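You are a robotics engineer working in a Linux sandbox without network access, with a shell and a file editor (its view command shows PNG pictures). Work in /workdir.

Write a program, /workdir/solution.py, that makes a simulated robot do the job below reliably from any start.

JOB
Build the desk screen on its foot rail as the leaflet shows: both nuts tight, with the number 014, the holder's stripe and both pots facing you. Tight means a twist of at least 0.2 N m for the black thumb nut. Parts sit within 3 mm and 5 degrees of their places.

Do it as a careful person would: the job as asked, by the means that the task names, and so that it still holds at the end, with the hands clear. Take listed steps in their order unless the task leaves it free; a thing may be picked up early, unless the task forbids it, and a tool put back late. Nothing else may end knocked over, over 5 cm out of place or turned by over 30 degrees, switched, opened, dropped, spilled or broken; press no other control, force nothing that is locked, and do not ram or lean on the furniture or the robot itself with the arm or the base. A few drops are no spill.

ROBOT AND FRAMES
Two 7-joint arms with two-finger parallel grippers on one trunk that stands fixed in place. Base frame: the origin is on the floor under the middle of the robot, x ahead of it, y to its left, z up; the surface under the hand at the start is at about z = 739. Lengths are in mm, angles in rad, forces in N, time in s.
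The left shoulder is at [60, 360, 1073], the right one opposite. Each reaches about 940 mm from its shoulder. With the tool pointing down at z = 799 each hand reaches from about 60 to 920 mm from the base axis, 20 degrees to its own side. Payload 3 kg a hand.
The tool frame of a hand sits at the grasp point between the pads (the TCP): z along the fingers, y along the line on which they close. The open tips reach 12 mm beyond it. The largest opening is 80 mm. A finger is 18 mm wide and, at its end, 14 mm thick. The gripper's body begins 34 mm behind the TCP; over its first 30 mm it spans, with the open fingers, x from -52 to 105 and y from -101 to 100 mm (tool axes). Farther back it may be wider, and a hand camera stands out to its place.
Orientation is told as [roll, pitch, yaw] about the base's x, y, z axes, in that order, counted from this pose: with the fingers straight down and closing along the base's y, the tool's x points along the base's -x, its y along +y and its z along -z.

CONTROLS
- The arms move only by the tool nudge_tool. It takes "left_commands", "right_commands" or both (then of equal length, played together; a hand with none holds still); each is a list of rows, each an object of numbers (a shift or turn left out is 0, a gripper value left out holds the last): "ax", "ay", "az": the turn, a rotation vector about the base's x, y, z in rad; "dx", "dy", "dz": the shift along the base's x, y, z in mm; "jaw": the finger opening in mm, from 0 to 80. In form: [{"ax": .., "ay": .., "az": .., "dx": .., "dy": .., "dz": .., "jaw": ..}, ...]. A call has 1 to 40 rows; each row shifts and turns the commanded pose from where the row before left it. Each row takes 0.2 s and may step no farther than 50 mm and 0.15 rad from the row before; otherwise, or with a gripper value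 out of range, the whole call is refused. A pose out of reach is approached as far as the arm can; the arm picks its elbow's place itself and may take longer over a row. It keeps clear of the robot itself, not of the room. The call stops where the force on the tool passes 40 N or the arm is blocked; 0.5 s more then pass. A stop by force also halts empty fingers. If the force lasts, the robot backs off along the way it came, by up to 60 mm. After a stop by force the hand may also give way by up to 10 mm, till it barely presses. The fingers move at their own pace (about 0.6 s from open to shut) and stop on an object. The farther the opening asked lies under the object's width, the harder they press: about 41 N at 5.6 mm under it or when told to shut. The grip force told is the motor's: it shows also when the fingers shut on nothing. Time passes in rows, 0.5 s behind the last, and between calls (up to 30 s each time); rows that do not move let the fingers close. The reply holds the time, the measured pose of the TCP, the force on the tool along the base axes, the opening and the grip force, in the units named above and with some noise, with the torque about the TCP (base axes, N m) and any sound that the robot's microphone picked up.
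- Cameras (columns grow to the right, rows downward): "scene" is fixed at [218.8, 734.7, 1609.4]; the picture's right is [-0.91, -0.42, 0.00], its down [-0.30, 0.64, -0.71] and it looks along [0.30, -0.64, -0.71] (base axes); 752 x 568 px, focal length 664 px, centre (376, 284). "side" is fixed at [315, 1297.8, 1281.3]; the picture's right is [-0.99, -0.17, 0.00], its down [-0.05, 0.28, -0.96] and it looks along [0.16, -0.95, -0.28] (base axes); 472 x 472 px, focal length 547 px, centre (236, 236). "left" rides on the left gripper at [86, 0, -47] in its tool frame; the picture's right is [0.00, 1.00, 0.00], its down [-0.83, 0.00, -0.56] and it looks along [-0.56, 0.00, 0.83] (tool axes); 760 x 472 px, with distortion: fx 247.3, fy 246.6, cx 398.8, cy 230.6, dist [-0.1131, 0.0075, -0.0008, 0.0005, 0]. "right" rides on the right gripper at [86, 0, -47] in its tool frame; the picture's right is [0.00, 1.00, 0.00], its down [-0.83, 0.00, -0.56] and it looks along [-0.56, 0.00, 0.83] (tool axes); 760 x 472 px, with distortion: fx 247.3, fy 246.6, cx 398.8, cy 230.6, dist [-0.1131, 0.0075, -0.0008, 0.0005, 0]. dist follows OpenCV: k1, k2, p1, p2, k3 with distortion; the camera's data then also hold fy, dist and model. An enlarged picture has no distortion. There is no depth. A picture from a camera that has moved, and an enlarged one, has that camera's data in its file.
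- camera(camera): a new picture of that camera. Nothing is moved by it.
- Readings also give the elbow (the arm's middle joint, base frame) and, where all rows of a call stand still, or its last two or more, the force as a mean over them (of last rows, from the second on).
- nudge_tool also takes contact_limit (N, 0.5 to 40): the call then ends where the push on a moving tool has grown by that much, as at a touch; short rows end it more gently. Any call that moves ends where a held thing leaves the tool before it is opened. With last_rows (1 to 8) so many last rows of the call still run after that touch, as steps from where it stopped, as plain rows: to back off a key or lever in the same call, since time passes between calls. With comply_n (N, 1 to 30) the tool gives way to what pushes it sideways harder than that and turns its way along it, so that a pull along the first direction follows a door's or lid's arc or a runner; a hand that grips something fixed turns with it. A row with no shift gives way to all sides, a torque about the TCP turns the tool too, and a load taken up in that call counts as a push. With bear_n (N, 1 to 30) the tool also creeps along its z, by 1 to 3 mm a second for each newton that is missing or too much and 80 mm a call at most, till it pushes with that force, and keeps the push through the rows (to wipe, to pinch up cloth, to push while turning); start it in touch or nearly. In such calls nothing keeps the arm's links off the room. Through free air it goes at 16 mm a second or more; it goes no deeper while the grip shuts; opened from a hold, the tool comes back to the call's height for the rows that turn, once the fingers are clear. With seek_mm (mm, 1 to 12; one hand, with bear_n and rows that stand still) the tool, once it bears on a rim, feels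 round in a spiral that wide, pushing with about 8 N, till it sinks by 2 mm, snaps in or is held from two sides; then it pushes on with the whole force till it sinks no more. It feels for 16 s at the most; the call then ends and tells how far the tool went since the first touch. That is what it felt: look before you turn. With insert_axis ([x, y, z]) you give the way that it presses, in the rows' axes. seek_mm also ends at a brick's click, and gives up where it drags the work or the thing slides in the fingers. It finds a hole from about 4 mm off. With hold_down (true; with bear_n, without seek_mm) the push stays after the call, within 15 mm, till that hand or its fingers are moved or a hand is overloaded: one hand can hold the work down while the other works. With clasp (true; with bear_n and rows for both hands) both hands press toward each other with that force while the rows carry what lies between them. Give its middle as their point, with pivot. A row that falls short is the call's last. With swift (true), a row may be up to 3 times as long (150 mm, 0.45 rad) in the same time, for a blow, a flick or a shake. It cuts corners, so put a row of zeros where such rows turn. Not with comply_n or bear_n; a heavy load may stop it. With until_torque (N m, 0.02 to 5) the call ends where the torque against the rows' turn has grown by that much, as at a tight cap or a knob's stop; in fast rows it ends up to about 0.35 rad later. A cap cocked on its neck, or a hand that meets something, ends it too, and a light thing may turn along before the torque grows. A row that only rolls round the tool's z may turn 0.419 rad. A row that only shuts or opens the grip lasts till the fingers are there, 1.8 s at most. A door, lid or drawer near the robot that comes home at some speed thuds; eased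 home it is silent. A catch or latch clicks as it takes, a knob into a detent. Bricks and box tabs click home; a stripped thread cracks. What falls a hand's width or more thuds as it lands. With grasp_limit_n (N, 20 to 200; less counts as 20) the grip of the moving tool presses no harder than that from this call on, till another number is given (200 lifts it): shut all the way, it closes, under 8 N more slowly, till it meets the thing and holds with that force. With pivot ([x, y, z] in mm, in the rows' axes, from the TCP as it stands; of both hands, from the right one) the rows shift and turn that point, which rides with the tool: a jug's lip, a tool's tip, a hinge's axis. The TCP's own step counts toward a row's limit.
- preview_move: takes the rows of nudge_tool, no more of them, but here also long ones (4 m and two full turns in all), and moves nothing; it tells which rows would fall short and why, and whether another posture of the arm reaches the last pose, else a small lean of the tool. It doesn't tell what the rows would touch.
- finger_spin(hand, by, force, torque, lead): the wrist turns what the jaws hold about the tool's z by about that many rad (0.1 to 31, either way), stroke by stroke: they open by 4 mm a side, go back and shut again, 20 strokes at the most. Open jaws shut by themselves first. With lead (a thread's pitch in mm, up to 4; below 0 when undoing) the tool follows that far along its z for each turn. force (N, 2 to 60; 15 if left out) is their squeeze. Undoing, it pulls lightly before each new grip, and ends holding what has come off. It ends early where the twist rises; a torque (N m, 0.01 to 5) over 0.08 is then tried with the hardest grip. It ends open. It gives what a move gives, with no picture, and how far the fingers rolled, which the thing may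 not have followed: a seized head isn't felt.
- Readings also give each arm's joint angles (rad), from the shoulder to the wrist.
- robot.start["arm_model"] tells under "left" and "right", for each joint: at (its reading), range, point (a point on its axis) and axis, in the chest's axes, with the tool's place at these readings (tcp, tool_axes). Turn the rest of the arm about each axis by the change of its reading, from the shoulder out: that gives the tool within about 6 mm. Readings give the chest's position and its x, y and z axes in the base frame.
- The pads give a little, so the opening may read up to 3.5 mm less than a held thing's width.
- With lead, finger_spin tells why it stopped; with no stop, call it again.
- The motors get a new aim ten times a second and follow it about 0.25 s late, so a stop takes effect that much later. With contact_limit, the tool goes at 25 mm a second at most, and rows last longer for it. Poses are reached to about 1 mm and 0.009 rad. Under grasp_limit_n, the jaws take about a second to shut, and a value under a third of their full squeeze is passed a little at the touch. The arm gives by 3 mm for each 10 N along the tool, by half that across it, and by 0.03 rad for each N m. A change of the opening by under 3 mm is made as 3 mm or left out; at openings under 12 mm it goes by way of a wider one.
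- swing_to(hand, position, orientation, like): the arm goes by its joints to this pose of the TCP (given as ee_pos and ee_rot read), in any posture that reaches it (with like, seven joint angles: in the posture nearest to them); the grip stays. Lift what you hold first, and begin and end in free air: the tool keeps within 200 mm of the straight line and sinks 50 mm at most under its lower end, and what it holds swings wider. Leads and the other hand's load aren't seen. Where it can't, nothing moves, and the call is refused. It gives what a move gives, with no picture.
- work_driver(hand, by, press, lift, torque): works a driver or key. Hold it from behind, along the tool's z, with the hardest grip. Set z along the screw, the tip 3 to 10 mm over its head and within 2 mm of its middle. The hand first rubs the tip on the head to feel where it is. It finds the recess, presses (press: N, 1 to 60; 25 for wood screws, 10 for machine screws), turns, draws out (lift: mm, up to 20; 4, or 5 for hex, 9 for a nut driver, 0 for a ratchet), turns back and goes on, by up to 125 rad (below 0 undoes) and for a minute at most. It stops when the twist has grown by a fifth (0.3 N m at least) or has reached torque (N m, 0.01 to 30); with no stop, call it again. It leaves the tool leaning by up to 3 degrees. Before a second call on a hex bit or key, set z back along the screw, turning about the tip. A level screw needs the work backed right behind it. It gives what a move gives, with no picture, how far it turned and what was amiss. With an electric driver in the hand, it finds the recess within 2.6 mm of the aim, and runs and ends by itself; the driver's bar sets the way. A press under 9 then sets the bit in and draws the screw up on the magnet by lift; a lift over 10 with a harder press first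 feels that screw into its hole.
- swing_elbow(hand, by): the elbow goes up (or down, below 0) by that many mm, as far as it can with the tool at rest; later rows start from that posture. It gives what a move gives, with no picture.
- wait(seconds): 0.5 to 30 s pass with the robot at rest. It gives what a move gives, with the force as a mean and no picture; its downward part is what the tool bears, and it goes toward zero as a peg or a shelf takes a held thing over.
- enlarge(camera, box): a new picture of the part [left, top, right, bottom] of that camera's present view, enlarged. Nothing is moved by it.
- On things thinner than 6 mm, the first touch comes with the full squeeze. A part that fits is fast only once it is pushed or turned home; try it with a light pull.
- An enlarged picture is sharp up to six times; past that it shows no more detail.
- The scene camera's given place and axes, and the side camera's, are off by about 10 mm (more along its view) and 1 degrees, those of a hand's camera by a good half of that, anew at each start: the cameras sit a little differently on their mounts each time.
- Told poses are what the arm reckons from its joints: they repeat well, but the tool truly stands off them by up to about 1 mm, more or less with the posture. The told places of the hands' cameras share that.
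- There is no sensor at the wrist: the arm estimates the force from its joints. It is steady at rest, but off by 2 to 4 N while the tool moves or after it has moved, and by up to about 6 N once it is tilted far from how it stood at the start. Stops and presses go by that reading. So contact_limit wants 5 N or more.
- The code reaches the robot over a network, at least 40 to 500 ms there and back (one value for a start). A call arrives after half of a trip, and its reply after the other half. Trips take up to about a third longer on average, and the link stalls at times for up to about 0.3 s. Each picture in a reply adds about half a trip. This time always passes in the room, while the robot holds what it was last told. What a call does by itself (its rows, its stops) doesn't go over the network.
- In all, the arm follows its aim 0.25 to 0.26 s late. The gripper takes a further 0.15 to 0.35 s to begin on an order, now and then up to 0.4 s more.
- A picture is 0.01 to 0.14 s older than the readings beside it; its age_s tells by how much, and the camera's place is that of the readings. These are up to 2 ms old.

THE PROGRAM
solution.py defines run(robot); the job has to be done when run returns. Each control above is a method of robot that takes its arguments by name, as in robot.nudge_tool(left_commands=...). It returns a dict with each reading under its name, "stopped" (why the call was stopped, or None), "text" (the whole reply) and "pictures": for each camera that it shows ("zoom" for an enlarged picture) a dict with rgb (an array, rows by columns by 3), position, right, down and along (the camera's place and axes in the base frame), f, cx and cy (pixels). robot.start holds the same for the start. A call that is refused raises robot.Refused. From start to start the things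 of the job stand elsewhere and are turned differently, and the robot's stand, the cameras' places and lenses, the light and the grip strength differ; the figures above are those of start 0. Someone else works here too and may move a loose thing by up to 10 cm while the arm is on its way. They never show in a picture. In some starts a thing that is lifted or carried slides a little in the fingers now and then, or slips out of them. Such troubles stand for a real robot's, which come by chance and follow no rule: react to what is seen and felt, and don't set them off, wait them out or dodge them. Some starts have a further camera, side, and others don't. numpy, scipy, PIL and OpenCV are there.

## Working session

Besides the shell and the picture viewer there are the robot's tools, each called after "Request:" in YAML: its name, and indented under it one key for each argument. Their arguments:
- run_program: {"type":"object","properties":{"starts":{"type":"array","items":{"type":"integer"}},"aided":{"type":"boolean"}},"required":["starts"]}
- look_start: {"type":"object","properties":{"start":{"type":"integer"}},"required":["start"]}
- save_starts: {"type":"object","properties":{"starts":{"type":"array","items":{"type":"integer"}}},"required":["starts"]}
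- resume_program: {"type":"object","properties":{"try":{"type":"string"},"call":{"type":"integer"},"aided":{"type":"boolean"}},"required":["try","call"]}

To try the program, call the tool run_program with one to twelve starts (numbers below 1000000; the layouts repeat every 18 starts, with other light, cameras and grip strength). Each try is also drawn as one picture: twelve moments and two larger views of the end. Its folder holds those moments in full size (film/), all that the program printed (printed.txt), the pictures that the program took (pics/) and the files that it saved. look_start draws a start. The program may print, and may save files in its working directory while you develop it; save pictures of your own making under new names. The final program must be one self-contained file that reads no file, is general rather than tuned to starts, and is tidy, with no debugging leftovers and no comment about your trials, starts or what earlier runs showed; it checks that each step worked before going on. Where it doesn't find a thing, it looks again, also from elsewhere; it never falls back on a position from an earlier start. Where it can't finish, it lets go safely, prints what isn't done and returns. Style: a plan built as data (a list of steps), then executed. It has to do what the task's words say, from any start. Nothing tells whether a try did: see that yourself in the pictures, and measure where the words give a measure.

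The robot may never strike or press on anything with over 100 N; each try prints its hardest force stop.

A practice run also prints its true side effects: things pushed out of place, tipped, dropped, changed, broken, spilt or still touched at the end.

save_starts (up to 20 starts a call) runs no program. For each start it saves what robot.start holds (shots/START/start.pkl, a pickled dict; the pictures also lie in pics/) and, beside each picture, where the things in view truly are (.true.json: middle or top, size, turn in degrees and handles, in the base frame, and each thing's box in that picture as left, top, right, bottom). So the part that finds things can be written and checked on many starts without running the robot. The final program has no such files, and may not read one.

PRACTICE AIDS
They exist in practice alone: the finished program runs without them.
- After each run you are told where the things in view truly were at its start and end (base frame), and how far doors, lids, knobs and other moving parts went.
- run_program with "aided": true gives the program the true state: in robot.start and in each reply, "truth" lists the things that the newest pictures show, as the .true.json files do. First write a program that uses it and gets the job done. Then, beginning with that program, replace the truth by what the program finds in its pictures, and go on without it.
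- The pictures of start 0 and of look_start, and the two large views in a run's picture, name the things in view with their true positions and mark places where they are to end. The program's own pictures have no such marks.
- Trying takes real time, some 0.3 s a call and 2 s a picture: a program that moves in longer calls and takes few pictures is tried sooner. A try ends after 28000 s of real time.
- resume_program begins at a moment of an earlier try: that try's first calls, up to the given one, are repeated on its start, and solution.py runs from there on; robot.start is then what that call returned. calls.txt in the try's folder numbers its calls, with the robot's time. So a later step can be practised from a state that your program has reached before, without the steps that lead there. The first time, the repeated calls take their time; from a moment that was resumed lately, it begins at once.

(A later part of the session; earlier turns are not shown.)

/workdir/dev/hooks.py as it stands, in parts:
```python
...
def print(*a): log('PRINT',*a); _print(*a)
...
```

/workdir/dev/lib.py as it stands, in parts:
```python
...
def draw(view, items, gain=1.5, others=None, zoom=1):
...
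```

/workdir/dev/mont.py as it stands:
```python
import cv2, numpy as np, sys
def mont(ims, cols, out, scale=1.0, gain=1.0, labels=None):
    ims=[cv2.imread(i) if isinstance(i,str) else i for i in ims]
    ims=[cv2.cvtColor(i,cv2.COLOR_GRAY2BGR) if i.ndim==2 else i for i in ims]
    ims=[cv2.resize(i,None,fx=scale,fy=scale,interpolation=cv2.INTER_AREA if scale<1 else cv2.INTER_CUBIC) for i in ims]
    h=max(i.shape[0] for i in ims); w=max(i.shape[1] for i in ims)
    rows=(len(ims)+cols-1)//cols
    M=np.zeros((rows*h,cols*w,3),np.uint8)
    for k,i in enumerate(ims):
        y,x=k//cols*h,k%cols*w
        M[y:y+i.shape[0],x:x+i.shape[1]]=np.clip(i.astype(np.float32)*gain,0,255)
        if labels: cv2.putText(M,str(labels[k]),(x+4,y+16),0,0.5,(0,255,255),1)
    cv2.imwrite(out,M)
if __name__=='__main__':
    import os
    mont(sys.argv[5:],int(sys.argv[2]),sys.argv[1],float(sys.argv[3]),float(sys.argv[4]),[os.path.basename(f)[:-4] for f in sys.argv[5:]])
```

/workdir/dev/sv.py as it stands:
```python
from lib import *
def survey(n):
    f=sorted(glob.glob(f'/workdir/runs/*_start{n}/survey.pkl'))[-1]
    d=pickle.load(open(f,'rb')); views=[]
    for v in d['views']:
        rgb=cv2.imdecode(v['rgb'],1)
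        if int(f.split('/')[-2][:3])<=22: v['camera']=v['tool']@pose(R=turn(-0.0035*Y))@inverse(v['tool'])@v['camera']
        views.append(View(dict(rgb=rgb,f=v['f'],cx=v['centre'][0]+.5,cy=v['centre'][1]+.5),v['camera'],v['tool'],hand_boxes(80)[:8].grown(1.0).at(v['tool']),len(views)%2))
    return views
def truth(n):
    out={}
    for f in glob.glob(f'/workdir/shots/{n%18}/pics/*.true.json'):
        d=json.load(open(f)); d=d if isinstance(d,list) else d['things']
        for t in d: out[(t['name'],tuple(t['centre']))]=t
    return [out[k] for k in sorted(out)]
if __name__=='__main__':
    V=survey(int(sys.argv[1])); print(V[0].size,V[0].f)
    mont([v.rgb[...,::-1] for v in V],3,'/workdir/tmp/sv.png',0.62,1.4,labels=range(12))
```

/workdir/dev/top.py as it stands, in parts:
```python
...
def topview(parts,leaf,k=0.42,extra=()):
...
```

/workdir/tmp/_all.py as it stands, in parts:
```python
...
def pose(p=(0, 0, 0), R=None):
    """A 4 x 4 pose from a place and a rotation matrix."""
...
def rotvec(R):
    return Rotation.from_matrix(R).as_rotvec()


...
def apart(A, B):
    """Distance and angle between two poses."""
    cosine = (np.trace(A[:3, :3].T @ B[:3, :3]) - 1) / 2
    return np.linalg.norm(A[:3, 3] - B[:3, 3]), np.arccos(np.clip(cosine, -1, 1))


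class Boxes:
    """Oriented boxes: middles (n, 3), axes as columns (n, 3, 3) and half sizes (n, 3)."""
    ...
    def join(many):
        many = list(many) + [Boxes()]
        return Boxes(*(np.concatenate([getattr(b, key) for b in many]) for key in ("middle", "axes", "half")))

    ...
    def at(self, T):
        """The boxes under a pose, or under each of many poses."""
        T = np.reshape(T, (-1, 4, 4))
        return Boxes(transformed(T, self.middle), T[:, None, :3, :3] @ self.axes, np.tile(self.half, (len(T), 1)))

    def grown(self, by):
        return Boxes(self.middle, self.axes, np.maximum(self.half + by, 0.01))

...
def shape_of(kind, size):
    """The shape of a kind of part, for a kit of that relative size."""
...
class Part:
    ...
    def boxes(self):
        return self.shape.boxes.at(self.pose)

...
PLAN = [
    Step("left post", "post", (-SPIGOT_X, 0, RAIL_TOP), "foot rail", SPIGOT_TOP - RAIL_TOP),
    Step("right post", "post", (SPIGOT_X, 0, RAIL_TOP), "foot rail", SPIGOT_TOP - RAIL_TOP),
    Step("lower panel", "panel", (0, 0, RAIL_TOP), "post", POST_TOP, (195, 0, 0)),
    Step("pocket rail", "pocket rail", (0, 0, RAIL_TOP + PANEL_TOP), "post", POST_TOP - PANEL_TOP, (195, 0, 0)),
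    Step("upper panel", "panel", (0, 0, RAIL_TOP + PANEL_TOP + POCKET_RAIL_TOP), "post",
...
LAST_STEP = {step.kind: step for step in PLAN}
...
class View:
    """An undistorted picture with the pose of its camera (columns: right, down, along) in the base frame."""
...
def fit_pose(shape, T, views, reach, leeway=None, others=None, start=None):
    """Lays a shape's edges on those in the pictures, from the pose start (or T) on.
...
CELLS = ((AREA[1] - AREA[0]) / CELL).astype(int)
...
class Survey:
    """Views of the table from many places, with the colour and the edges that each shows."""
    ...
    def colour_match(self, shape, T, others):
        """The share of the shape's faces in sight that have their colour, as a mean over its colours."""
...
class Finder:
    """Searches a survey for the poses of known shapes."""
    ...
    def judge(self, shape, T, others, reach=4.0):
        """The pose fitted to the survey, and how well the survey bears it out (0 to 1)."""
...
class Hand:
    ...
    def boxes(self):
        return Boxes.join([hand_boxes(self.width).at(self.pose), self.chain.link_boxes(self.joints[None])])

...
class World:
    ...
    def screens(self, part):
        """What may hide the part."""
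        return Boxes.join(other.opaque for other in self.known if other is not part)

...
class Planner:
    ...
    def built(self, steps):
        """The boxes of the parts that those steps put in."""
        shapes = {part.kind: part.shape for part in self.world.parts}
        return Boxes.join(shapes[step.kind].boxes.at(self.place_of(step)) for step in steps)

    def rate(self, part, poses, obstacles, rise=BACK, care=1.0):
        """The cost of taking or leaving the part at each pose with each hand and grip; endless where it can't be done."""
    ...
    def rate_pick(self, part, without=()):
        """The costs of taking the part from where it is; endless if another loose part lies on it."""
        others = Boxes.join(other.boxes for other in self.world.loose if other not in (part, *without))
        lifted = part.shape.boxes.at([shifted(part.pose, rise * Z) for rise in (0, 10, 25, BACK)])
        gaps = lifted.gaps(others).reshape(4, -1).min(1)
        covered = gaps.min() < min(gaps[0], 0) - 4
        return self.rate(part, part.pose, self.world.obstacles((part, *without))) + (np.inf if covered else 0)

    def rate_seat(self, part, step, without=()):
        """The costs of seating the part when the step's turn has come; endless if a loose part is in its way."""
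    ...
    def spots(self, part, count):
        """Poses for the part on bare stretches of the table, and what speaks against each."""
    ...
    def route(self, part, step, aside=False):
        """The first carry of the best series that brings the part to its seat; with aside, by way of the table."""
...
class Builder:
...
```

```bash
cd /workdir; grep -v "swing \|stop nudge_tool .* None" runs/023_start4/log.txt | cut -c1-230; cat dev/lib.py dev/top.py | head -60; ls runs/023_start9 | head -80
```

```text
[  38 c24] survey o000 size 1.000 table 745.8 [True, True] tol:62[397 -99] pol:62[521 -37] nut:57[ 735 -252] nut:60[ 678 -340] cup:46[ 313 -467] cay:48[ 782 -408] pal:65[600 225] pal:68[613 294] pot:62[ 588 -538] pot:62[ 443 -432]
[  38 c24] MOVE left post real 55 cpu 34
[  76 c34]   study post merit 0.67 [ -0.9   4.    0.   -0.   -0.  108.8] low 0.0 o001
[  76 c34] CARRY left post: post from [ 584. -539.  857.] right w24.0 tilt 0>0 at [ -0.   0. 217.] cost 3.4 SEAT
[  85 c40]    search merit 0.59 n 472 [  0.3  -3.2  -0.2   0.9   1.5 -40.5] sd [0.3 0.1 0.3 0.8 2.6 6.2]
[  93 c44]   picked w 23.8 F [ 0.4 -0.5 -3.1] o002
[ 112 c58]    search merit 0.68 n 1793 [  0.7  -1.2  -0.2 -11.7   0.5  -9.1] sd [0.1 0.  0.1 0.5 1.  2.6]
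[ 112 c58]   sight off 2.7 shifts [-1.5  0.1  0.2] [-0.5  0.6  0.2] [-0.2 -0.8  0.8] o003
[ 115 c59]    bring True [ 1.1  0.9 -0.1  5.4 -4.9  1.6] F [-0.4  0.7 -3.3] M [-50. -30. -40.]
[ 121 c63]    bring True [-0.1  0.3  0.6  1.4  2.   1.6] F [ 0.1  0.1 -3.8] M [110.  80.  90.]
[ 123 c64]    bring True [-0.5 -0.1  0.1  1.4  1.   1.6] F [ 1.   0.2 -2.2] M [190.  60. -50.]
[ 125 c65]    bring True [-0.1 -0.3  0.7 -2.6  2.  -0.4] F [ 1.3  0.3 -2.4] M [50. 20. 80.]
[ 127 c66]    bring True [-0.6  0.2  3.8  0.4  2.  -0.4] F [-0.6 -0.5  4.2] M [ 30.  90. 120.]
[ 127 c66]   slide_in True [-0.6  0.2  0.8  0.4  2.  -0.4]
[ 130 c68] MOVE right post real 118 cpu 39
[ 146 c78]   study nut merit 0.56 [   0.1    0.4   -0.    -0.     0.  -216.4] low -0.0 o004
[ 146 c78] CARRY right nut: nut from [ 735. -252.  756.] right w27.0 tilt 0>0 at [ 0.  0. 15.] cost 10.5 to [ 709. -485.] up [0. 0. 1.]
[ 158 c83]    search merit 0.48 n 126 [ 0.3  0.1  0.1  0.3 -0.2  0. ] sd [ 0.2  0.1  0.3  2.9  2.9 19.4]
[ 166 c87]   picked w 27.0 F [ 0.8  1.  -1.2] o005
[ 174 c91]    bring True [-0.7  0.6 -0.6 -2.5  0.4  2.8] F [-0.3 -0.1  0. ] M [ 70.  90. -10.]
[ 176 c92]    stop nudge_tool right stopped in row 7 (right hand): the force on the tool changed by as much as was asked; the  F [ 0.   1.2 -0.9] M [-90.  70.  10.] w 27.0 right joints allow a turn about the tool's z of: [4.014, -
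[ 176 c92]    bring False [ 0.2  0.6  3.2  4.3 -1.4 -8.2] F [ 0.   1.2 -0.9] M [-90.  70.  10.]
[ 179 c94] MOVE right post real 147 cpu 42
[ 192 c102]   study nut merit 0.60 [   0.3    0.    -0.    -0.    -0.  -221.6] low 0.0 o006
[ 192 c102] PRINT right post: there is no way to move the nut
[ 226 c125] survey o007 size 1.000 table 745.8 [True, True] tol:62[397 -99] pol:62[521 -37] nut:57[ 709 -485] nut:60[ 678 -340] cup:46[ 313 -467] cay:48[ 782 -408] pal:65[600 225] pal:68[613 294] pot:62[ 443 -432] hor:62[ 325 -150
[ 226 c125] MOVE right post real 181 cpu 50
[ 244 c134]   study nut merit 0.58 [   0.1   -0.    -0.    -0.     0.  -129.8] low -0.0 o008
[ 244 c134] CARRY right nut: nut from [ 678. -340.  756.] right w27.0 tilt 0>0 at [ 0. -0. 15.] cost 11.5 to [ 689. -404.] up [0. 0. 1.]
[ 251 c138]    search merit 0.50 n 126 [-0.1  0.3 -0.1 -0.2 -0.6  1.6] sd [ 0.2  0.2  0.3  2.9  2.9 19.4]
[ 259 c142]   picked w 26.5 F [ 1.4 -0.5 -2.5] o009
[ 268 c146]    bring True [-0.4  0.2  0.   1.9 -0.7 -2.6] F [ 0.   0.6 -1.6] M [ 30. -40.  70.]
[ 271 c147]    stop nudge_tool right stopped in row 8 (right hand): the force on the tool changed by as much as was asked; the  F [-0.3  1.1 -1.1] M [-40.  20. -20.] w 26.5 right joints allow a turn about the tool's z of: [5.061, 
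[ 271 c147]    bring False [ 0.2  0.5  2.9  1.9 -0.7 -2.6] F [-0.3  1.1 -1.1] M [-40.  20. -20.]
[ 274 c149] MOVE right post real 213 cpu 52
[ 288 c159]   study post merit 0.60 [  0.7   0.6   0.   -0.    0.  -22.9] low 0.0 o010
[ 288 c159] CARRY right post: post from [ 442. -433.  857.] right w24.0 tilt 0>0 at [ -0.   0. 217.] cost 3.3 SEAT
[ 301 c165]    search merit 0.64 n 457 [-0.2 -0.5 -0.6  0.3  0.3 20.1] sd [0.3 0.1 0.3 0.9 2.6 5.3]
[ 309 c169]   picked w 24.0 F [ 0.8  0.7 -3.5] o011
[ 326 c182]    search merit 0.75 n 1832 [-0.2 -0.1 -0.3 -0.1  0.1 -0.5] sd [0.2 0.1 0.2 1.  2.5 2.8]
[ 326 c182]   sight off 0.5 shifts [-1.2  1.6  0.6] [0.  0.5 0.1] [-0.1  0.   0.7] o012
[ 330 c183]    bring True [-0.1 -0.6 -0.2 -4.1 -1.3  3.4] F [ 1.3  0.2 -1.8] M [ 90. 220.  20.]
[ 338 c188]    bring True [-0.1 -0.1  0.4 -2.1 -1.3 -4.6] F [-0.3  0.3 -1. ] M [160. -30.  70.]
[ 340 c189]    bring True [-0.5  0.1 -0.   3.9  2.7  3.5] F [ 1.4  0.6 -2.7] M [-60. 160. -10.]
[ 342 c190]    bring True [-0.6  0.7 -0.1  3.9  2.7 -5.5] F [-0.1  1.8 -2.3] M [-170.   10. -190.]
[ 344 c191]    bring True [-0.   0.1  3.7 -2.1  0.7  3.4] F [-1.5  1.8  5.7] M [ -50.  -80. -150.]
[ 344 c191]   slide_in True [-0.   0.1  0.7 -2.1  0.7  3.4]
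[ 347 c193] MOVE lower panel real 278 cpu 57
[ 365 c203]   study pocket rail merit 0.50 [-0.7 -1.   0.   0.  -0.   2. ] low 0.0 o013
[ 365 c203] CARRY pocket rail: pocket rail from [520. -36. 761.] right w12.0 tilt 0>0 at [-0.  0. 22.] cost 7.5 to [748. -61.] up [0. 0. 1.]
[ 376 c208]    search merit 0.73 n 269 [ 0.5  0.4  0.1  0.2 -0.9 -0.9] sd [0.3 0.1 0.3 2.9 2.7 0.9]
[ 383 c212]   picked w 12.0 F [ 1.1  0.7 -4.2] o014
[ 392 c217]    bring True [-0.8  0.4  0.2  0.  -0.9  0.7] F [-0.2 -0.3 -2.8] M [40. 40. 20.]
[ 395 c218]    stop nudge_tool right stopped in row 8 (right hand): the force on the tool changed by as much as was asked; the  F [-1.2  0.3 -0.6] M [-10.   0. 100.] w 12.0 right joints allow a turn about the tool's z of: [3.491, 
[ 395 c218]    bring False [-0.6 -0.3  3.1  1.  -0.9  0.7] F [-1.2  0.3 -0.6] M [-10.   0. 100.]
[ 398 c220] MOVE lower panel real 309 cpu 60
[ 416 c232]   study panel merit 0.65 [-0.5 -0.2  0.5 -4.2 -0.5  0.9] low 8.3 o015
[ 416 c232] CARRY lower panel: panel from [612. 294. 802.] left w12.1 tilt 0>0 at [-0.  0. 80.] cost 3.4 SEAT
[ 424 c236]    search merit 0.76 n 210 [-0.   0.  -0.3 -0.  -0.5 -0. ] sd [3.  0.2 0.4 3.  2.9 0.8]
[ 432 c240]   picked w 12.0 F [-0.9 -2.2 -3.2] o016
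[ 453 c255]    search merit 0.73 n 446 [-0.6 -0.2  0.8  2.6 -0.4 -1.2] sd [0.2 0.1 0.1 2.9 0.8 1.4]
[ 453 c255]   sight off 1.2 shifts [0.1 0.5 0.3] [-0.5  0.8 -0.2] [0. 0. 0.] o017
[ 455 c256]    bring True [ 0.7 -0.3  0.  -3.8 -4.9  0.6] F [-1.3 -1.  -2.3] M [  20. -220.    0.]
[ 464 c261]    bring True [-0.4  0.3 -0.6  3.2  0.1  0.6] F [-1.1 -0.8 -0.4] M [ 110. -200.  -70.]
[ 467 c262]    bring True [ 0.5 -0.3  0.   3.2  0.1  0.6] F [-1.1 -1.4 -0.7] M [ 180. -150.  -60.]
[ 477 c264]    bring True [ 0.2 -0.1 -1.3 -1.8  7.1  0.6] F [-0.7 -1.3 -0.9] M [  20. -170.    0.]
[ 478 c265]    bring True [-0.2 -0.4  3.9 -5.8 -0.9  0.6] F [-1.5  0.6  5.9] M [ 10. -80.  30.]
[ 478 c265]   slide_in True [-0.2 -0.4  0.9 -5.8 -0.9  0.6]
[ 482 c267] PRINT Not done: pocket rail, upper panel, top rail, left nut, right nut, holder, tile 0, tile 1, tile 4, caddy, cup
[ 491 c273] END real 378 cpu 63
import glob, json, os, sys, time, pickle
_src=''.join(open(f).read()+'\n\n' for f in sorted(glob.glob('/workdir/dev/src/*.py')))
open('/workdir/tmp/_all.py','w').write(_src)
exec(compile(_src,'/workdir/tmp/_all.py','exec'))
from mont import mont
np.set_printoptions(precision=2,suppress=True,linewidth=170)
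def loadpic(f):
    d=json.load(open(f[:-4]+'.json')); d={k:(np.array(v) if isinstance(v,list) else v) for k,v in d.items()}
    d['rgb']=cv2.imread(f)[...,::-1].copy(); return d
def told(d):
    A=np.column_stack([d['right'],d['down'],d['along']]); u,_,vt=np.linalg.svd(A); return pose(d['position'],u@vt)
def draw(view, items, gain=1.5, others=None, zoom=1):
    im=np.clip(view.rgb[...,::-1]*float(gain),0,255).astype(np.uint8).copy()
    if zoom!=1: im=cv2.resize(im,None,fx=zoom,fy=zoom,interpolation=cv2.INTER_CUBIC)
    for k,(shape,T) in enumerate(items):
        p,_,seen=shape.outline(apply(inverse(T),view.eye),shape.edges)
        P=apply(T,p[seen])
        if others is not None: P=P[~others.hide(view.eye,P)]
        px,d=view.project(P); ok=view.shows(px,d)
        col=[(0,0,255),(255,0,255),(255,255,0),(0,255,0),(255,80,0)][k%5]
        for u,v in (px[ok]+0.5)*zoom-0.5: cv2.circle(im,(int(u*16),int(v*16)),8,col,-1,cv2.LINE_AA,4)
    return im
from sv import *
def load_world(n):
    d=pickle.load(open(f'/workdir/tmp/world{n}.pkl','rb'))
    return d['size'],[Part(k,shape_of(k,d['size']),T) for k,T in d['parts']],Boxes(*d['leaf'])
COL={'foot rail':(0,0,0),'post':(200,0,200),'panel':(0,160,160),'pocket rail':(90,90,90),'top rail':(160,160,160),'nut':(0,0,0),'holder':(255,0,0),'cup':(0,170,0),'caddy':(0,120,255)}
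def topview(parts,leaf,k=0.42,extra=()):
    im=np.full((int(800*k),int(1440*k),3),255,np.uint8)
    def px(p): return np.c_[(720-p[:,1])*k,(1020-p[:,0])*k].astype(np.int32)
    for c in leaf.corners(): cv2.polylines(im,[cv2.convexHull(px(c))],True,(0,0,200),1)
    for p in sorted(parts,key=lambda p:p.middle[2]):
        for c in p.boxes.corners(): cv2.fillConvexPoly(im,cv2.convexHull(px(c)),COL.get(p.kind,(255,0,0) if p.kind in TILES else (150,200,230)))
    for b,col in extra:
        for c in b.corners(): cv2.polylines(im,[cv2.convexHull(px(c))],True,col,1)
    for s in (1,-1): cv2.circle(im,tuple(px(np.array([[60,360*s]]))[0].tolist()),int(805*k),(200,200,200),1)
    return im
if __name__=='__main__':
    mont([topview(*load_world(n)[1:]) for n in range(18)],3,'/workdir/tmp/a.png',labels=range(18))
calls.txt
film
film.png
final.pkl
first.pkl
log.txt
o000_survey.jpg
o000_survey.pkl
o001_studypost.jpg
o001_studypost.pkl
o002_prepost.jpg
o002_prepost.pkl
o003_sightpost.jpg
o003_sightpost.pkl
o004_studypost.jpg
o004_studypost.pkl
o005_prepost.jpg
o005_prepost.pkl
o006_sightpost.jpg
o006_sightpost.pkl
o007_studypanel.jpg
o007_studypanel.pkl
o008_prepanel.jpg
o008_prepanel.pkl
o009_sightpanel.jpg
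o009_sightpanel.pkl
o010_sightpanel.jpg
o010_sightpanel.pkl
o011_sightpanel.jpg
o011_sightpanel.pkl
o012_survey.jpg
o012_survey.pkl
o013_studypanel.jpg
o013_studypanel.pkl
o014_prepanel.jpg
o014_prepanel.pkl
o015_sightpanel.jpg
o015_sightpanel.pkl
pics
printed.txt
solution.py
state120.pkl
state217.pkl
state24.pkl
state75.pkl
```

View /workdir/start0/pics/000_scene.png

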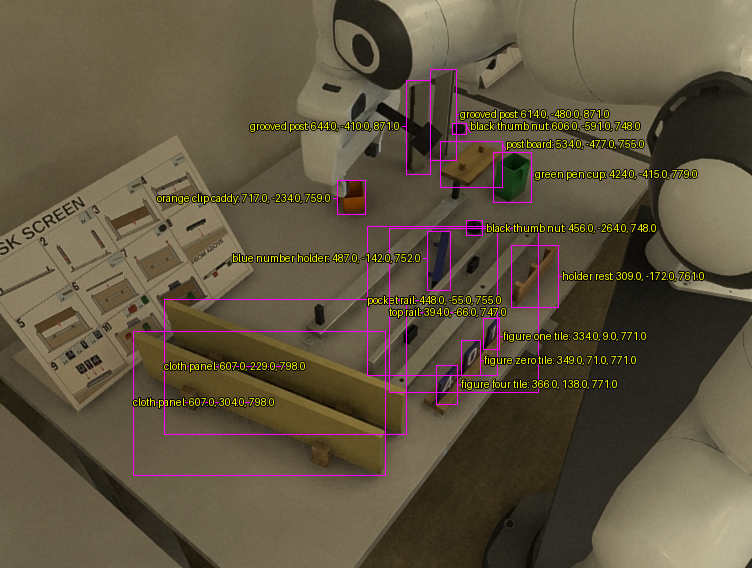

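View /workdir/runs/023_start9/o007_studypanel.jpg

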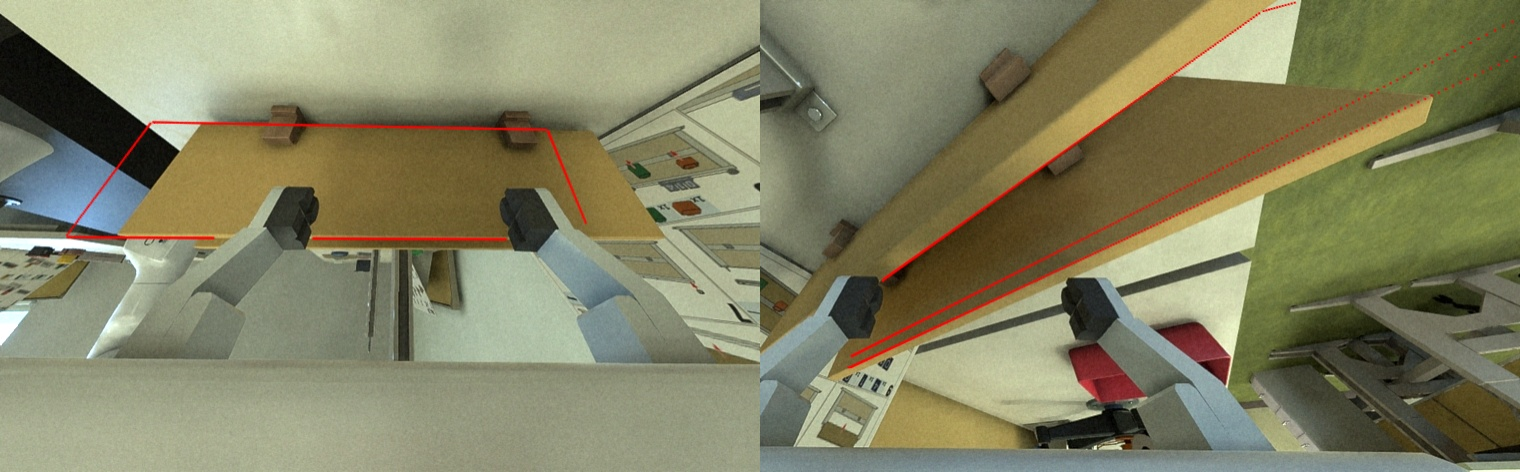

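View /workdir/runs/023_start9/o009_sightpanel.jpg

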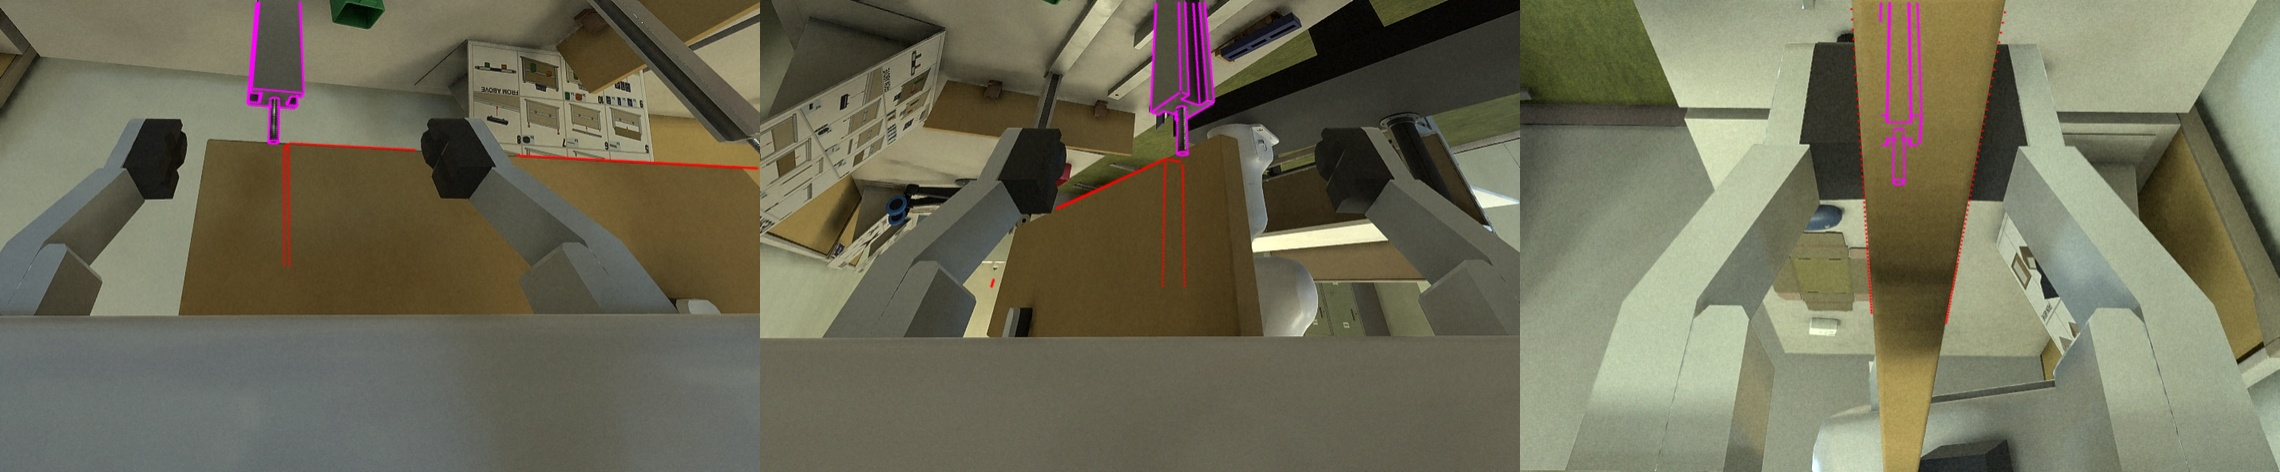

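```bash
cd /workdir/dev; cat sv.py | head -40; python3 - <<'P'
import json
d=json.load(open('/workdir/shots/3/pics/000_scene.true.json'))
print(type(d)); 
for t in (d if isinstance(d,list) else d.get('things',d)): print(t)
P
grep -n "NAMES" det.py | head -3
```

```text
from lib import *
def survey(n):
    f=sorted(glob.glob(f'/workdir/runs/*_start{n}/survey.pkl'))[-1]
    d=pickle.load(open(f,'rb')); views=[]
    for v in d['views']:
        rgb=cv2.imdecode(v['rgb'],1)
        if int(f.split('/')[-2][:3])<=22: v['camera']=v['tool']@pose(R=turn(-0.0035*Y))@inverse(v['tool'])@v['camera']
        views.append(View(dict(rgb=rgb,f=v['f'],cx=v['centre'][0]+.5,cy=v['centre'][1]+.5),v['camera'],v['tool'],hand_boxes(80)[:8].grown(1.0).at(v['tool']),len(views)%2))
    return views
def truth(n):
    out={}
    for f in glob.glob(f'/workdir/shots/{n%18}/pics/*.true.json'):
        d=json.load(open(f)); d=d if isinstance(d,list) else d['things']
        for t in d: out[(t['name'],tuple(t['centre']))]=t
    return [out[k] for k in sorted(out)]
if __name__=='__main__':
    V=survey(int(sys.argv[1])); print(V[0].size,V[0].f)
    mont([v.rgb[...,::-1] for v in V],3,'/workdir/tmp/sv.png',0.62,1.4,labels=range(12))
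<class 'dict'>
{'name': 'grooved post', 'centre': [668.0, -6.0, 778.0], 'size': [35.0, 26.0, 267.0], 'yaw': 10.0, 'tilt': 82, 'foot_top_z': [742.0, 813.0], 'box': [383, 184, 496, 235]}
{'name': 'grooved post', 'centre': [744.0, 39.0, 869.0], 'size': [35.0, 26.0, 267.0], 'yaw': 127.0, 'tilt': 0, 'foot_top_z': [736.0, 1003.0], 'box': [391, 138, 406, 226]}
{'name': 'cloth panel', 'centre': [534.0, 555.0, 795.0], 'size': [421.0, 13.0, 102.0], 'yaw': 24.0, 'tilt': 0, 'foot_top_z': [744.0, 847.0], 'box': [167, 380, 433, 484]}
{'name': 'cloth panel', 'centre': [564.0, 486.0, 795.0], 'size': [421.0, 13.0, 102.0], 'yaw': 24.0, 'tilt': 0, 'foot_top_z': [744.0, 847.0], 'box': [190, 342, 444, 440]}
{'name': 'pocket rail', 'centre': [564.0, 150.0, 752.0], 'size': [421.0, 25.0, 32.0], 'yaw': -78.0, 'tilt': 0, 'foot_top_z': [736.0, 768.0], 'box': [380, 228, 469, 372]}
{'name': 'green pen cup', 'centre': [608.0, -213.0, 776.0], 'size': [60.0, 56.0, 81.0], 'yaw': 27.0, 'tilt': 0, 'foot_top_z': [736.0, 816.0], 'box': [498, 149, 533, 193]}
{'name': 'orange clip caddy', 'centre': [494.0, -161.0, 756.0], 'size': [60.0, 56.0, 41.0], 'yaw': 75.0, 'tilt': 0, 'foot_top_z': [736.0, 777.0], 'box': [527, 195, 564, 230]}
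{'name': 'top rail', 'centre': [493.0, 147.0, 743.0], 'size': [481.0, 28.0, 15.0], 'yaw': -80.0, 'tilt': 0, 'foot_top_z': [736.0, 751.0], 'box': [402, 224, 518, 397]}
{'name': 'blue number holder', 'centre': [637.0, 13.0, 749.0], 'size': [142.0, 26.0, 29.0], 'yaw': 115.0, 'tilt': 90, 'foot_top_z': [736.0, 761.0], 'box': [434, 223, 453, 260]}
{'name': 'figure zero tile', 'centre': [414.0, 233.0, 768.0], 'size': [39.0, 6.0, 56.0], 'yaw': -81.0, 'tilt': 0, 'foot_top_z': [740.0, 796.0], 'box': [468, 332, 484, 366]}
{'name': 'figure one tile', 'centre': [424.0, 169.0, 768.0], 'size': [28.0, 6.0, 56.0], 'yaw': -81.0, 'tilt': 0, 'foot_top_z': [740.0, 796.0], 'box': [484, 309, 497, 338]}
{'name': 'figure four tile', 'centre': [403.0, 302.0, 768.0], 'size': [43.0, 6.0, 56.0], 'yaw': -81.0, 'tilt': 0, 'foot_top_z': [740.0, 796.0], 'box': [450, 360, 467, 397]}
{'name': 'black thumb nut', 'centre': [613.0, -331.0, 744.0], 'size': [30.0, 30.0, 17.0], 'yaw': 167.0, 'tilt': 0, 'foot_top_z': [736.0, 753.0], 'box': [532, 150, 544, 163]}
{'name': 'black thumb nut', 'centre': [641.0, -132.0, 744.0], 'size': [30.0, 30.0, 17.0], 'yaw': -31.0, 'tilt': 0, 'foot_top_z': [736.0, 753.0], 'box': [474, 189, 488, 202]}
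{'name': 'tile stand', 'centre': [414.0, 233.0, 744.0], 'size': [205.0, 39.0, 16.0], 'yaw': -81.0, 'tilt': 0, 'foot_top_z': [736.0, 752.0], 'box': [439, 311, 507, 407]}
{'name': 'holder rest', 'centre': [455.0, 8.0, 744.0], 'size': [151.0, 43.0, 17.0], 'yaw': -80.0, 'tilt': 0, 'foot_top_z': [736.0, 753.0], 'box': [495, 245, 543, 304]}
2:NAMES={'post':'grooved post','panel':'cloth panel','pocket rail':'pocket rail','top rail':'top rail','nut':'black thumb nut','holder':'blue number holder','tile 0':'figure zero tile','tile 1':'figure one tile','tile 4':'figure four tile','cup':'green pen cup','caddy':'orange clip caddy'}
4:    c=apply(p.pose,p.shape.hull.middle[0]); T=[t for t in truth(n) if t['name']==NAMES.get(p.kind,p.kind)]
```

```bash
cd /workdir/dev; cat > rp.py <<'P'
"""replay helpers for saved runs"""
from lib import *
class _R:
    class Refused(Exception): pass
def builder(run,d,bare=None):
    r=_R(); r.start=pickle.load(open(f'/workdir/runs/{run}/first.pkl','rb')); b=Builder(r); w=b.world
    w.size,w.table,w.greys,w.leaflets=d['size'],d['table'],d['greys'],Boxes(*d['leaf'])
    if bare is not None: w.bare=np.unpackbits(bare)[:CELLS.prod()].reshape(CELLS)>0
    sh={}
    w.parts=[Part(k,sh.setdefault(k,None) or sh.__setitem__(k,shape_of(k,w.size)) or sh[k],T,m,f) for k,T,m,f in d['parts']]; w.foot=w.parts[0] if w.parts else None
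    for h,(mount,T,load,grip,grasp,jaw,q,width) in zip(b.hands,d['hands']):
        h.pose=h.aim=T; h.mount,h.calibrated,h.grip,h.grasp,h.jaw,h.joints,h.width=mount,True,grip,grasp,jaw,q,width; h.load=None if load is None else w.parts[load]
    return b
def state(run,call):
    return builder(run,*pickle.load(open(f'/workdir/runs/{run}/state{call}.pkl','rb')))
def shot(run,n):
    f=glob.glob(f'/workdir/runs/{run}/o{n:03d}*.pkl')[0] if isinstance(n,int) else n; d=pickle.load(open(f,'rb'))
    views=[View(dict(rgb=cv2.imdecode(v['rgb'],1),f=v['f'],cx=v['centre'][0]+.5,cy=v['centre'][1]+.5),v['camera'],v['tool'],Boxes(*v['screens']),v['hand']) for v in d['views']]
    return views,d
P
ls ../runs/023_start4/state*; python3 - <<'P'
from rp import *
b=state('023_start4',94); P=b.planner; w=b.world
nut=[p for p in w.loose if p.kind=='nut'][1]; print(nut.middle)
step=LAST_STEP['nut']
print(P.rate_pick(nut).min(), P.rate_seat(nut,step,w.loose).min())
for i in range(4):
    sp,ag=P.spots(nut,60); print(len(sp),ag.min() if len(sp) else None, P.route(nut,step,True))
P
```

```text
../runs/023_start4/state125.pkl
../runs/023_start4/state149.pkl
../runs/023_start4/state193.pkl
../runs/023_start4/state220.pkl
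../runs/023_start4/state24.pkl
../runs/023_start4/state68.pkl
../runs/023_start4/state94.pkl
[ 678.12 -339.73  755.55]
1.1222101420881005 0.8691666173623334
60 0.46216422999622203 Carry(part=Part(kind='nut', shape=<lib.Shape object at 0x7f397e0b5a70>, pose=array([[  -1.  ,    0.04,   -0.  ,  678.12],
       [  -0.04,   -1.  ,    0.  , -339.73],
       [   0.  ,    0.  ,    1.  ,  745.8 ],
       [   0.  ,    0.  ,    0.  ,    1.  ]]), merit=np.float64(0.604099554663823), fixed=False), hand=<lib.Hand object at 0x7f397e069950>, grip=np.int64(53), goal=array([[   0.99,    0.12,    0.  ,  709.32],
       [  -0.12,    0.99,    0.  , -367.72],
       [   0.  ,    0.  ,    1.  ,  745.8 ],
       [   0.  ,    0.  ,    0.  ,    1.  ]]), seats=np.False_, cost=np.float64(53.474325676256555))
60 0.4628513369806716 Carry(part=Part(kind='nut', shape=<lib.Shape object at 0x7f397e0b5a70>, pose=array([[  -1.  ,    0.04,   -0.  ,  678.12],
       [  -0.04,   -1.  ,    0.  , -339.73],
       [   0.  ,    0.  ,    1.  ,  745.8 ],
       [   0.  ,    0.  ,    0.  ,    1.  ]]), merit=np.float64(0.604099554663823), fixed=False), hand=<lib.Hand object at 0x7f397e069950>, grip=np.int64(81), goal=array([[   0.99,    0.12,    0.  ,  694.03],
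       [  -0.12,    0.99,    0.  , -385.62],
       [   0.  ,    0.  ,    1.  ,  745.8 ],
       [   0.  ,    0.  ,    0.  ,    1.  ]]), seats=np.False_, cost=np.float64(13.992272911550481))
60 0.458858613917272 None
60 0.46218531460625856 None
```

```bash
cd /workdir/dev; python3 - <<'P'
from rp import *
from top import topview
b=state('023_start4',94); P=b.planner; w=b.world
nut=[p for p in w.loose if p.kind=='nut'][1]; print(nut.middle)
step=LAST_STEP['nut']
obstacles = Boxes.join([w.obstacles([nut]), P.built(PLAN[:PLAN.index(step)]).grown(5)])
ex=[]
for i in range(4):
    sp,ag=P.spots(nut,60); c=P.rate(nut,sp,obstacles); print(np.isnan(c).sum(),np.isfinite(c.min(1)).sum(), np.sort(c.min(1))[:5])
    ex+=[(nut.shape.boxes.at(T),(0,0,255) if not np.isfinite(k) else (0,200,0)) for T,k in zip(sp,c.min(1))]
im=topview(w.known,w.leaflets,0.8,ex+[(P.built(PLAN),(128,128,128))]); cv2.imwrite('../tmp/a.png',im)
P
```

```text
[ 678.12 -339.73  755.55]
0 33 [0.95 0.95 0.95 0.95 0.95]
0 37 [0.95 0.95 0.95 0.95 0.95]
0 38 [0.95 0.95 0.95 0.95 0.95]
0 32 [0.95 0.95 0.95 0.95 0.95]
```

View /workdir/tmp/a.png

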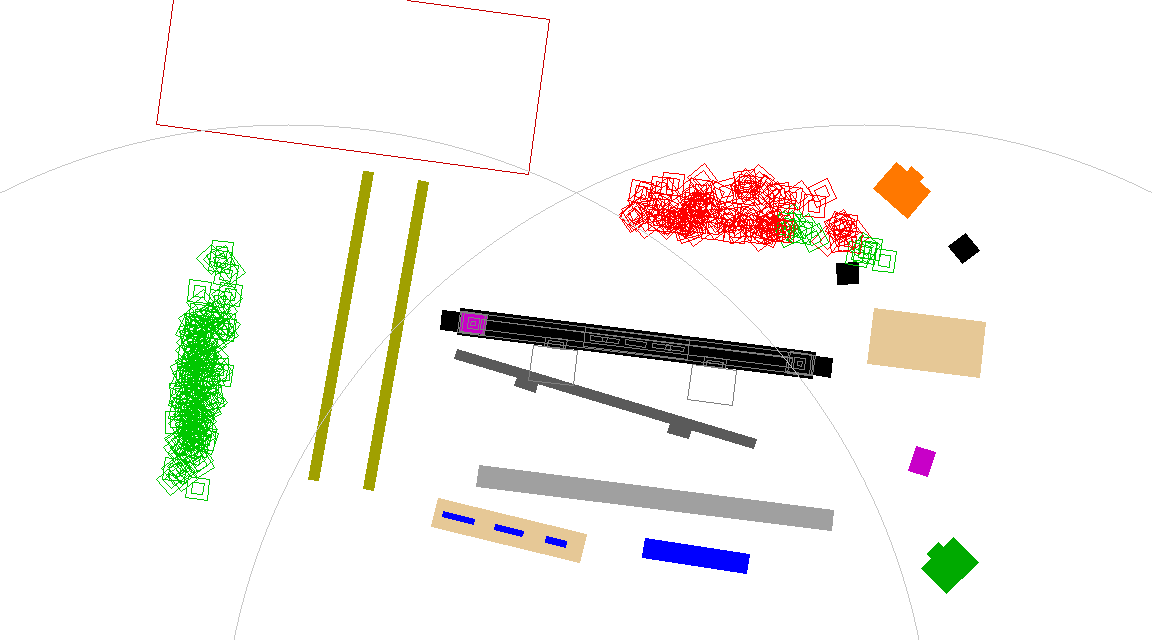

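```bash
cd /workdir/dev; python3 - <<'P'
from rp import *
views,d=shot('023_start9',7); b=builder('023_start9',d['world']); w=b.world
a=builder('023_start9',d['after']).world
P=[p for p in w.parts if p.kind=='panel']
for p in P: print(p.middle,rotvec(p.pose[:3,:3]),p.merit)
from sv import truth
print([t for t in truth(9) if 'panel' in t['name']], w.table)
F=Finder(Survey(views,w.table,w.greys))
for p in P:
    T,m=F.judge(p.shape,p.pose,w.screens(p),5.0); print(m,apart(T,p.pose),F.survey.colour_match(p.shape,T,w.screens(p)), fit_pose(p.shape,T,views,2,None,w.screens(p)).merit)
mont([draw(v,[(p.shape,p.pose) for p in P]) for v in views],2,'../tmp/a.png')
P
```

```text
[539.38 493.81 793.59] [ 0.    0.   -2.79] 0.49054390369270096
[514.93 559.96 793.59] [ 0.   -0.   -2.79] 0.557768546684742
[{'name': 'cloth panel', 'centre': [515.0, 560.0, 802.0], 'size': [387.0, 12.0, 94.0], 'yaw': 20.0, 'tilt': 0, 'foot_top_z': [755.0, 849.0], 'box': [572, -57, 736, 246]}, {'name': 'cloth panel', 'centre': [539.0, 495.0, 802.0], 'size': [387.0, 12.0, 94.0], 'yaw': 20.0, 'tilt': 0, 'foot_top_z': [755.0, 849.0], 'box': [532, -68, 691, 261]}] 746.211710814916
0.3853121046664788 (np.float64(5.948069180825261), np.float64(0.039657021891525104)) 0.8009287562206944 0.5365943785862696
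0.3108729759416796 (np.float64(4.19277332036498), np.float64(0.0691879228301664)) 0.8747593716848254 0.3952634639867931
```

View /workdir/tmp/a.png

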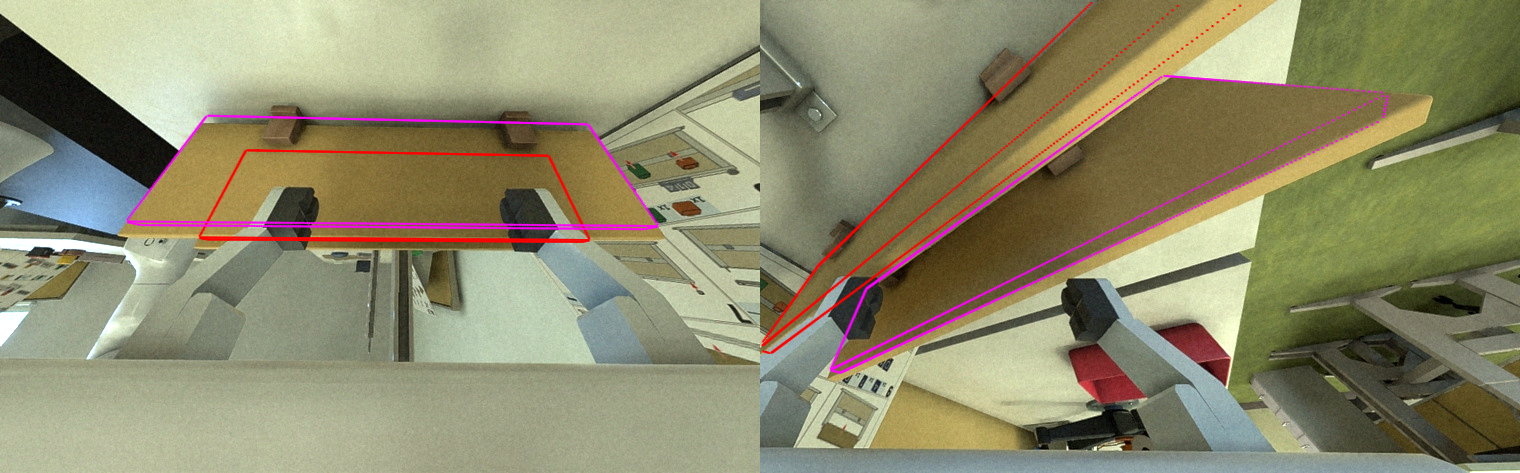

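```bash
cd /workdir/dev; cat det.py; python3 - <<'P'
from sv import *
for n in range(18):
    tr=truth(n); tb=[t for t in tr if t['name']=='top rail'][0]; s=tb['size'][0]/447; tb=min(t['foot_top_z'][0] for t in tr if 'nut' in t['name'] or 'rail' in t['name'])
    print(n,'%.2f'%s,*['%s:%d/%d'%(t['name'].split()[-1][:5],t['foot_top_z'][0]-tb,t['tilt']) for t in tr if (t['foot_top_z'][0]-tb>1 or t['tilt']>1) and 'foot_top_z' in t])
print({t['name']:t['size'] for n in range(18) for t in truth(n)})
P
```

```text
from sv import *
NAMES={'post':'grooved post','panel':'cloth panel','pocket rail':'pocket rail','top rail':'top rail','nut':'black thumb nut','holder':'blue number holder','tile 0':'figure zero tile','tile 1':'figure one tile','tile 4':'figure four tile','cup':'green pen cup','caddy':'orange clip caddy'}
def compare(n,p):
    c=apply(p.pose,p.shape.hull.middle[0]); T=[t for t in truth(n) if t['name']==NAMES.get(p.kind,p.kind)]
    if not T: return None
    t=min(T,key=lambda t:np.linalg.norm(c-t['centre']))
    tilt=np.degrees(np.arccos(np.clip(p.pose[2,2],-1,1))); yaw=np.degrees(np.arctan2(p.pose[1,0],p.pose[0,0])); per=360 if p.kind in ('pocket rail','holder','cup','caddy') else 180
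    dy=0 if p.kind=='nut' or abs(p.pose[2,0])>.9 else (yaw-t['yaw']+per/2)%per-per/2
    return np.linalg.norm(c-t['centre']),dy,tilt-t['tilt']
def run(n):
    t0=time.time(); V=survey(n); S=Survey(V,739.); F=Finder(S); T,size,m=F.find_foot_rail()
    tr=truth(n); s0=[t for t in tr if t['name']=='top rail'][0]['size'][0]/447; z0=min(t['foot_top_z'][0] for t in tr if 'nut' in t['name'])
    known=[Part('foot','foot rail',shape_of('foot rail',size),T)]; size=adjust(V,known,size); S.table=known[0].pose[2,3]; L=F.find_leaflets(); S.cover(L); S.cover(known[0].boxes,known[0].shape.faces[:,6]); out=''
    for group in (('top rail','pocket rail','nut','nut'),('cup','caddy','panel','panel','post','post','holder','tile 4','tile 0','tile 1')+STANDS):
      for kind in group:
        sh=shape_of(kind,size); T,mm=F.find(kind,sh,known)
        if T is None: out+=' %s NONE'%kind; continue
        p=Part(kind,kind,sh,T); known.append(p); e=compare(n,p); l=S.likeness(sh,T[None])[0]; S.cover(p.boxes,p.shape.faces[:,6])
        out+=' %s %.0f/%.0f'%(kind[:2]+kind[-1],100*mm,100*l)
        if e and (e[0]>4.5 or abs(e[1])>6 or abs(e[2])>6): out+='[BAD %.0f %.0f %.0f]'%e
      size=adjust(V,[p for p in known if p.kind in ('foot rail','top rail','pocket rail','nut','post') and on_table(p.shape,p.pose,S.table,0.5) is not None],size); S.table=known[0].pose[2,3]
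    print('%d foot %.2f ds %.3f dz %.1f |'%(n,m,size-s0,S.table-z0),out,'leaf',len(L),'t %.0f'%(time.time()-t0),flush=True)
    mont([draw(v,[(p.shape,p.pose) for p in known]+[(Wire([(c[i],c[j]) for i,j in ((0,1),(0,4),(4,5),(1,5))]),np.eye(4)) for c in L.corners()]) for v in V],3,f'/workdir/tmp/det{n}.png')
    return V,known,L
if __name__=='__main__':
    for n in map(int,sys.argv[1:]): run(n)
0 1.06 holde:0/90 panel:9/0 panel:9/0 tile:5/0 tile:5/0 tile:5/0 rest:0/90
1 1.01 holde:0/180 panel:8/0 panel:8/0 tile:4/0 tile:4/0 tile:4/0 post:12/0
2 0.92 holde:0/90 panel:7/0 panel:7/0 tile:3/0 tile:3/0 tile:3/0 post:0/90
3 1.08 holde:0/90 panel:8/0 panel:8/0 tile:4/0 tile:4/0 tile:4/0 post:6/82
4 1.00 holde:5/0 panel:8/0 panel:8/0 tile:4/0 tile:4/0 tile:4/0
5 1.06 holde:-4/7 panel:8/0 panel:8/0 tile:4/0 tile:4/0 tile:4/0
6 0.95 panel:8/0 panel:8/0 tile:4/0 tile:4/0 tile:4/0
7 1.06 holde:6/0 panel:9/0 panel:9/0 tile:5/0 tile:5/0 tile:5/0
8 0.99 panel:8/0 panel:8/0 tile:4/0 tile:4/0 tile:4/0
9 0.99 holde:5/0 panel:8/0 panel:8/0 tile:4/0 tile:4/0 tile:4/0
10 0.98 holde:5/0 panel:8/0 panel:8/0 tile:4/0 tile:4/0 tile:4/0 post:0/90
11 1.01 holde:0/90 panel:8/0 panel:8/0 tile:4/0 tile:4/0 tile:4/0
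12 0.93 panel:7/0 panel:7/0 tile:3/0 tile:3/0 tile:3/0
13 1.03 holde:-2/4 panel:8/0 panel:8/0 tile:4/0 tile:4/0 tile:4/0
14 1.02 holde:5/0 panel:8/0 panel:8/0 tile:4/0 tile:4/0 tile:4/0
15 1.04 holde:-1/4 panel:9/0 panel:9/0 tile:5/0 tile:5/0 tile:5/0
16 0.92 holde:4/0 panel:7/0 panel:7/0 tile:3/0 tile:3/0 tile:3/0 post:0/90
17 0.94 holde:4/0 panel:7/0 panel:7/0 tile:3/0 tile:3/0 tile:3/0
{'black thumb nut': [26.0, 26.0, 15.0], 'blue number holder': [125.0, 23.0, 25.0], 'cloth panel': [368.0, 11.0, 90.0], 'figure four tile': [38.0, 6.0, 49.0], 'figure one tile': [25.0, 6.0, 49.0], 'figure zero tile': [34.0, 6.0, 49.0], 'green pen cup': [53.0, 49.0, 71.0], 'grooved post': [30.0, 23.0, 234.0], 'holder rest': [132.0, 38.0, 15.0], 'orange clip caddy': [53.0, 49.0, 36.0], 'pocket rail': [368.0, 22.0, 28.0], 'post board': [146.0, 73.0, 31.0], 'top rail': [421.0, 25.0, 13.0], 'tile stand': [179.0, 34.0, 14.0], 'desk screen leaflet': [436.0, 200.0, 275.0], 'panel stand': [111.0, 226.0, 30.0]}
```

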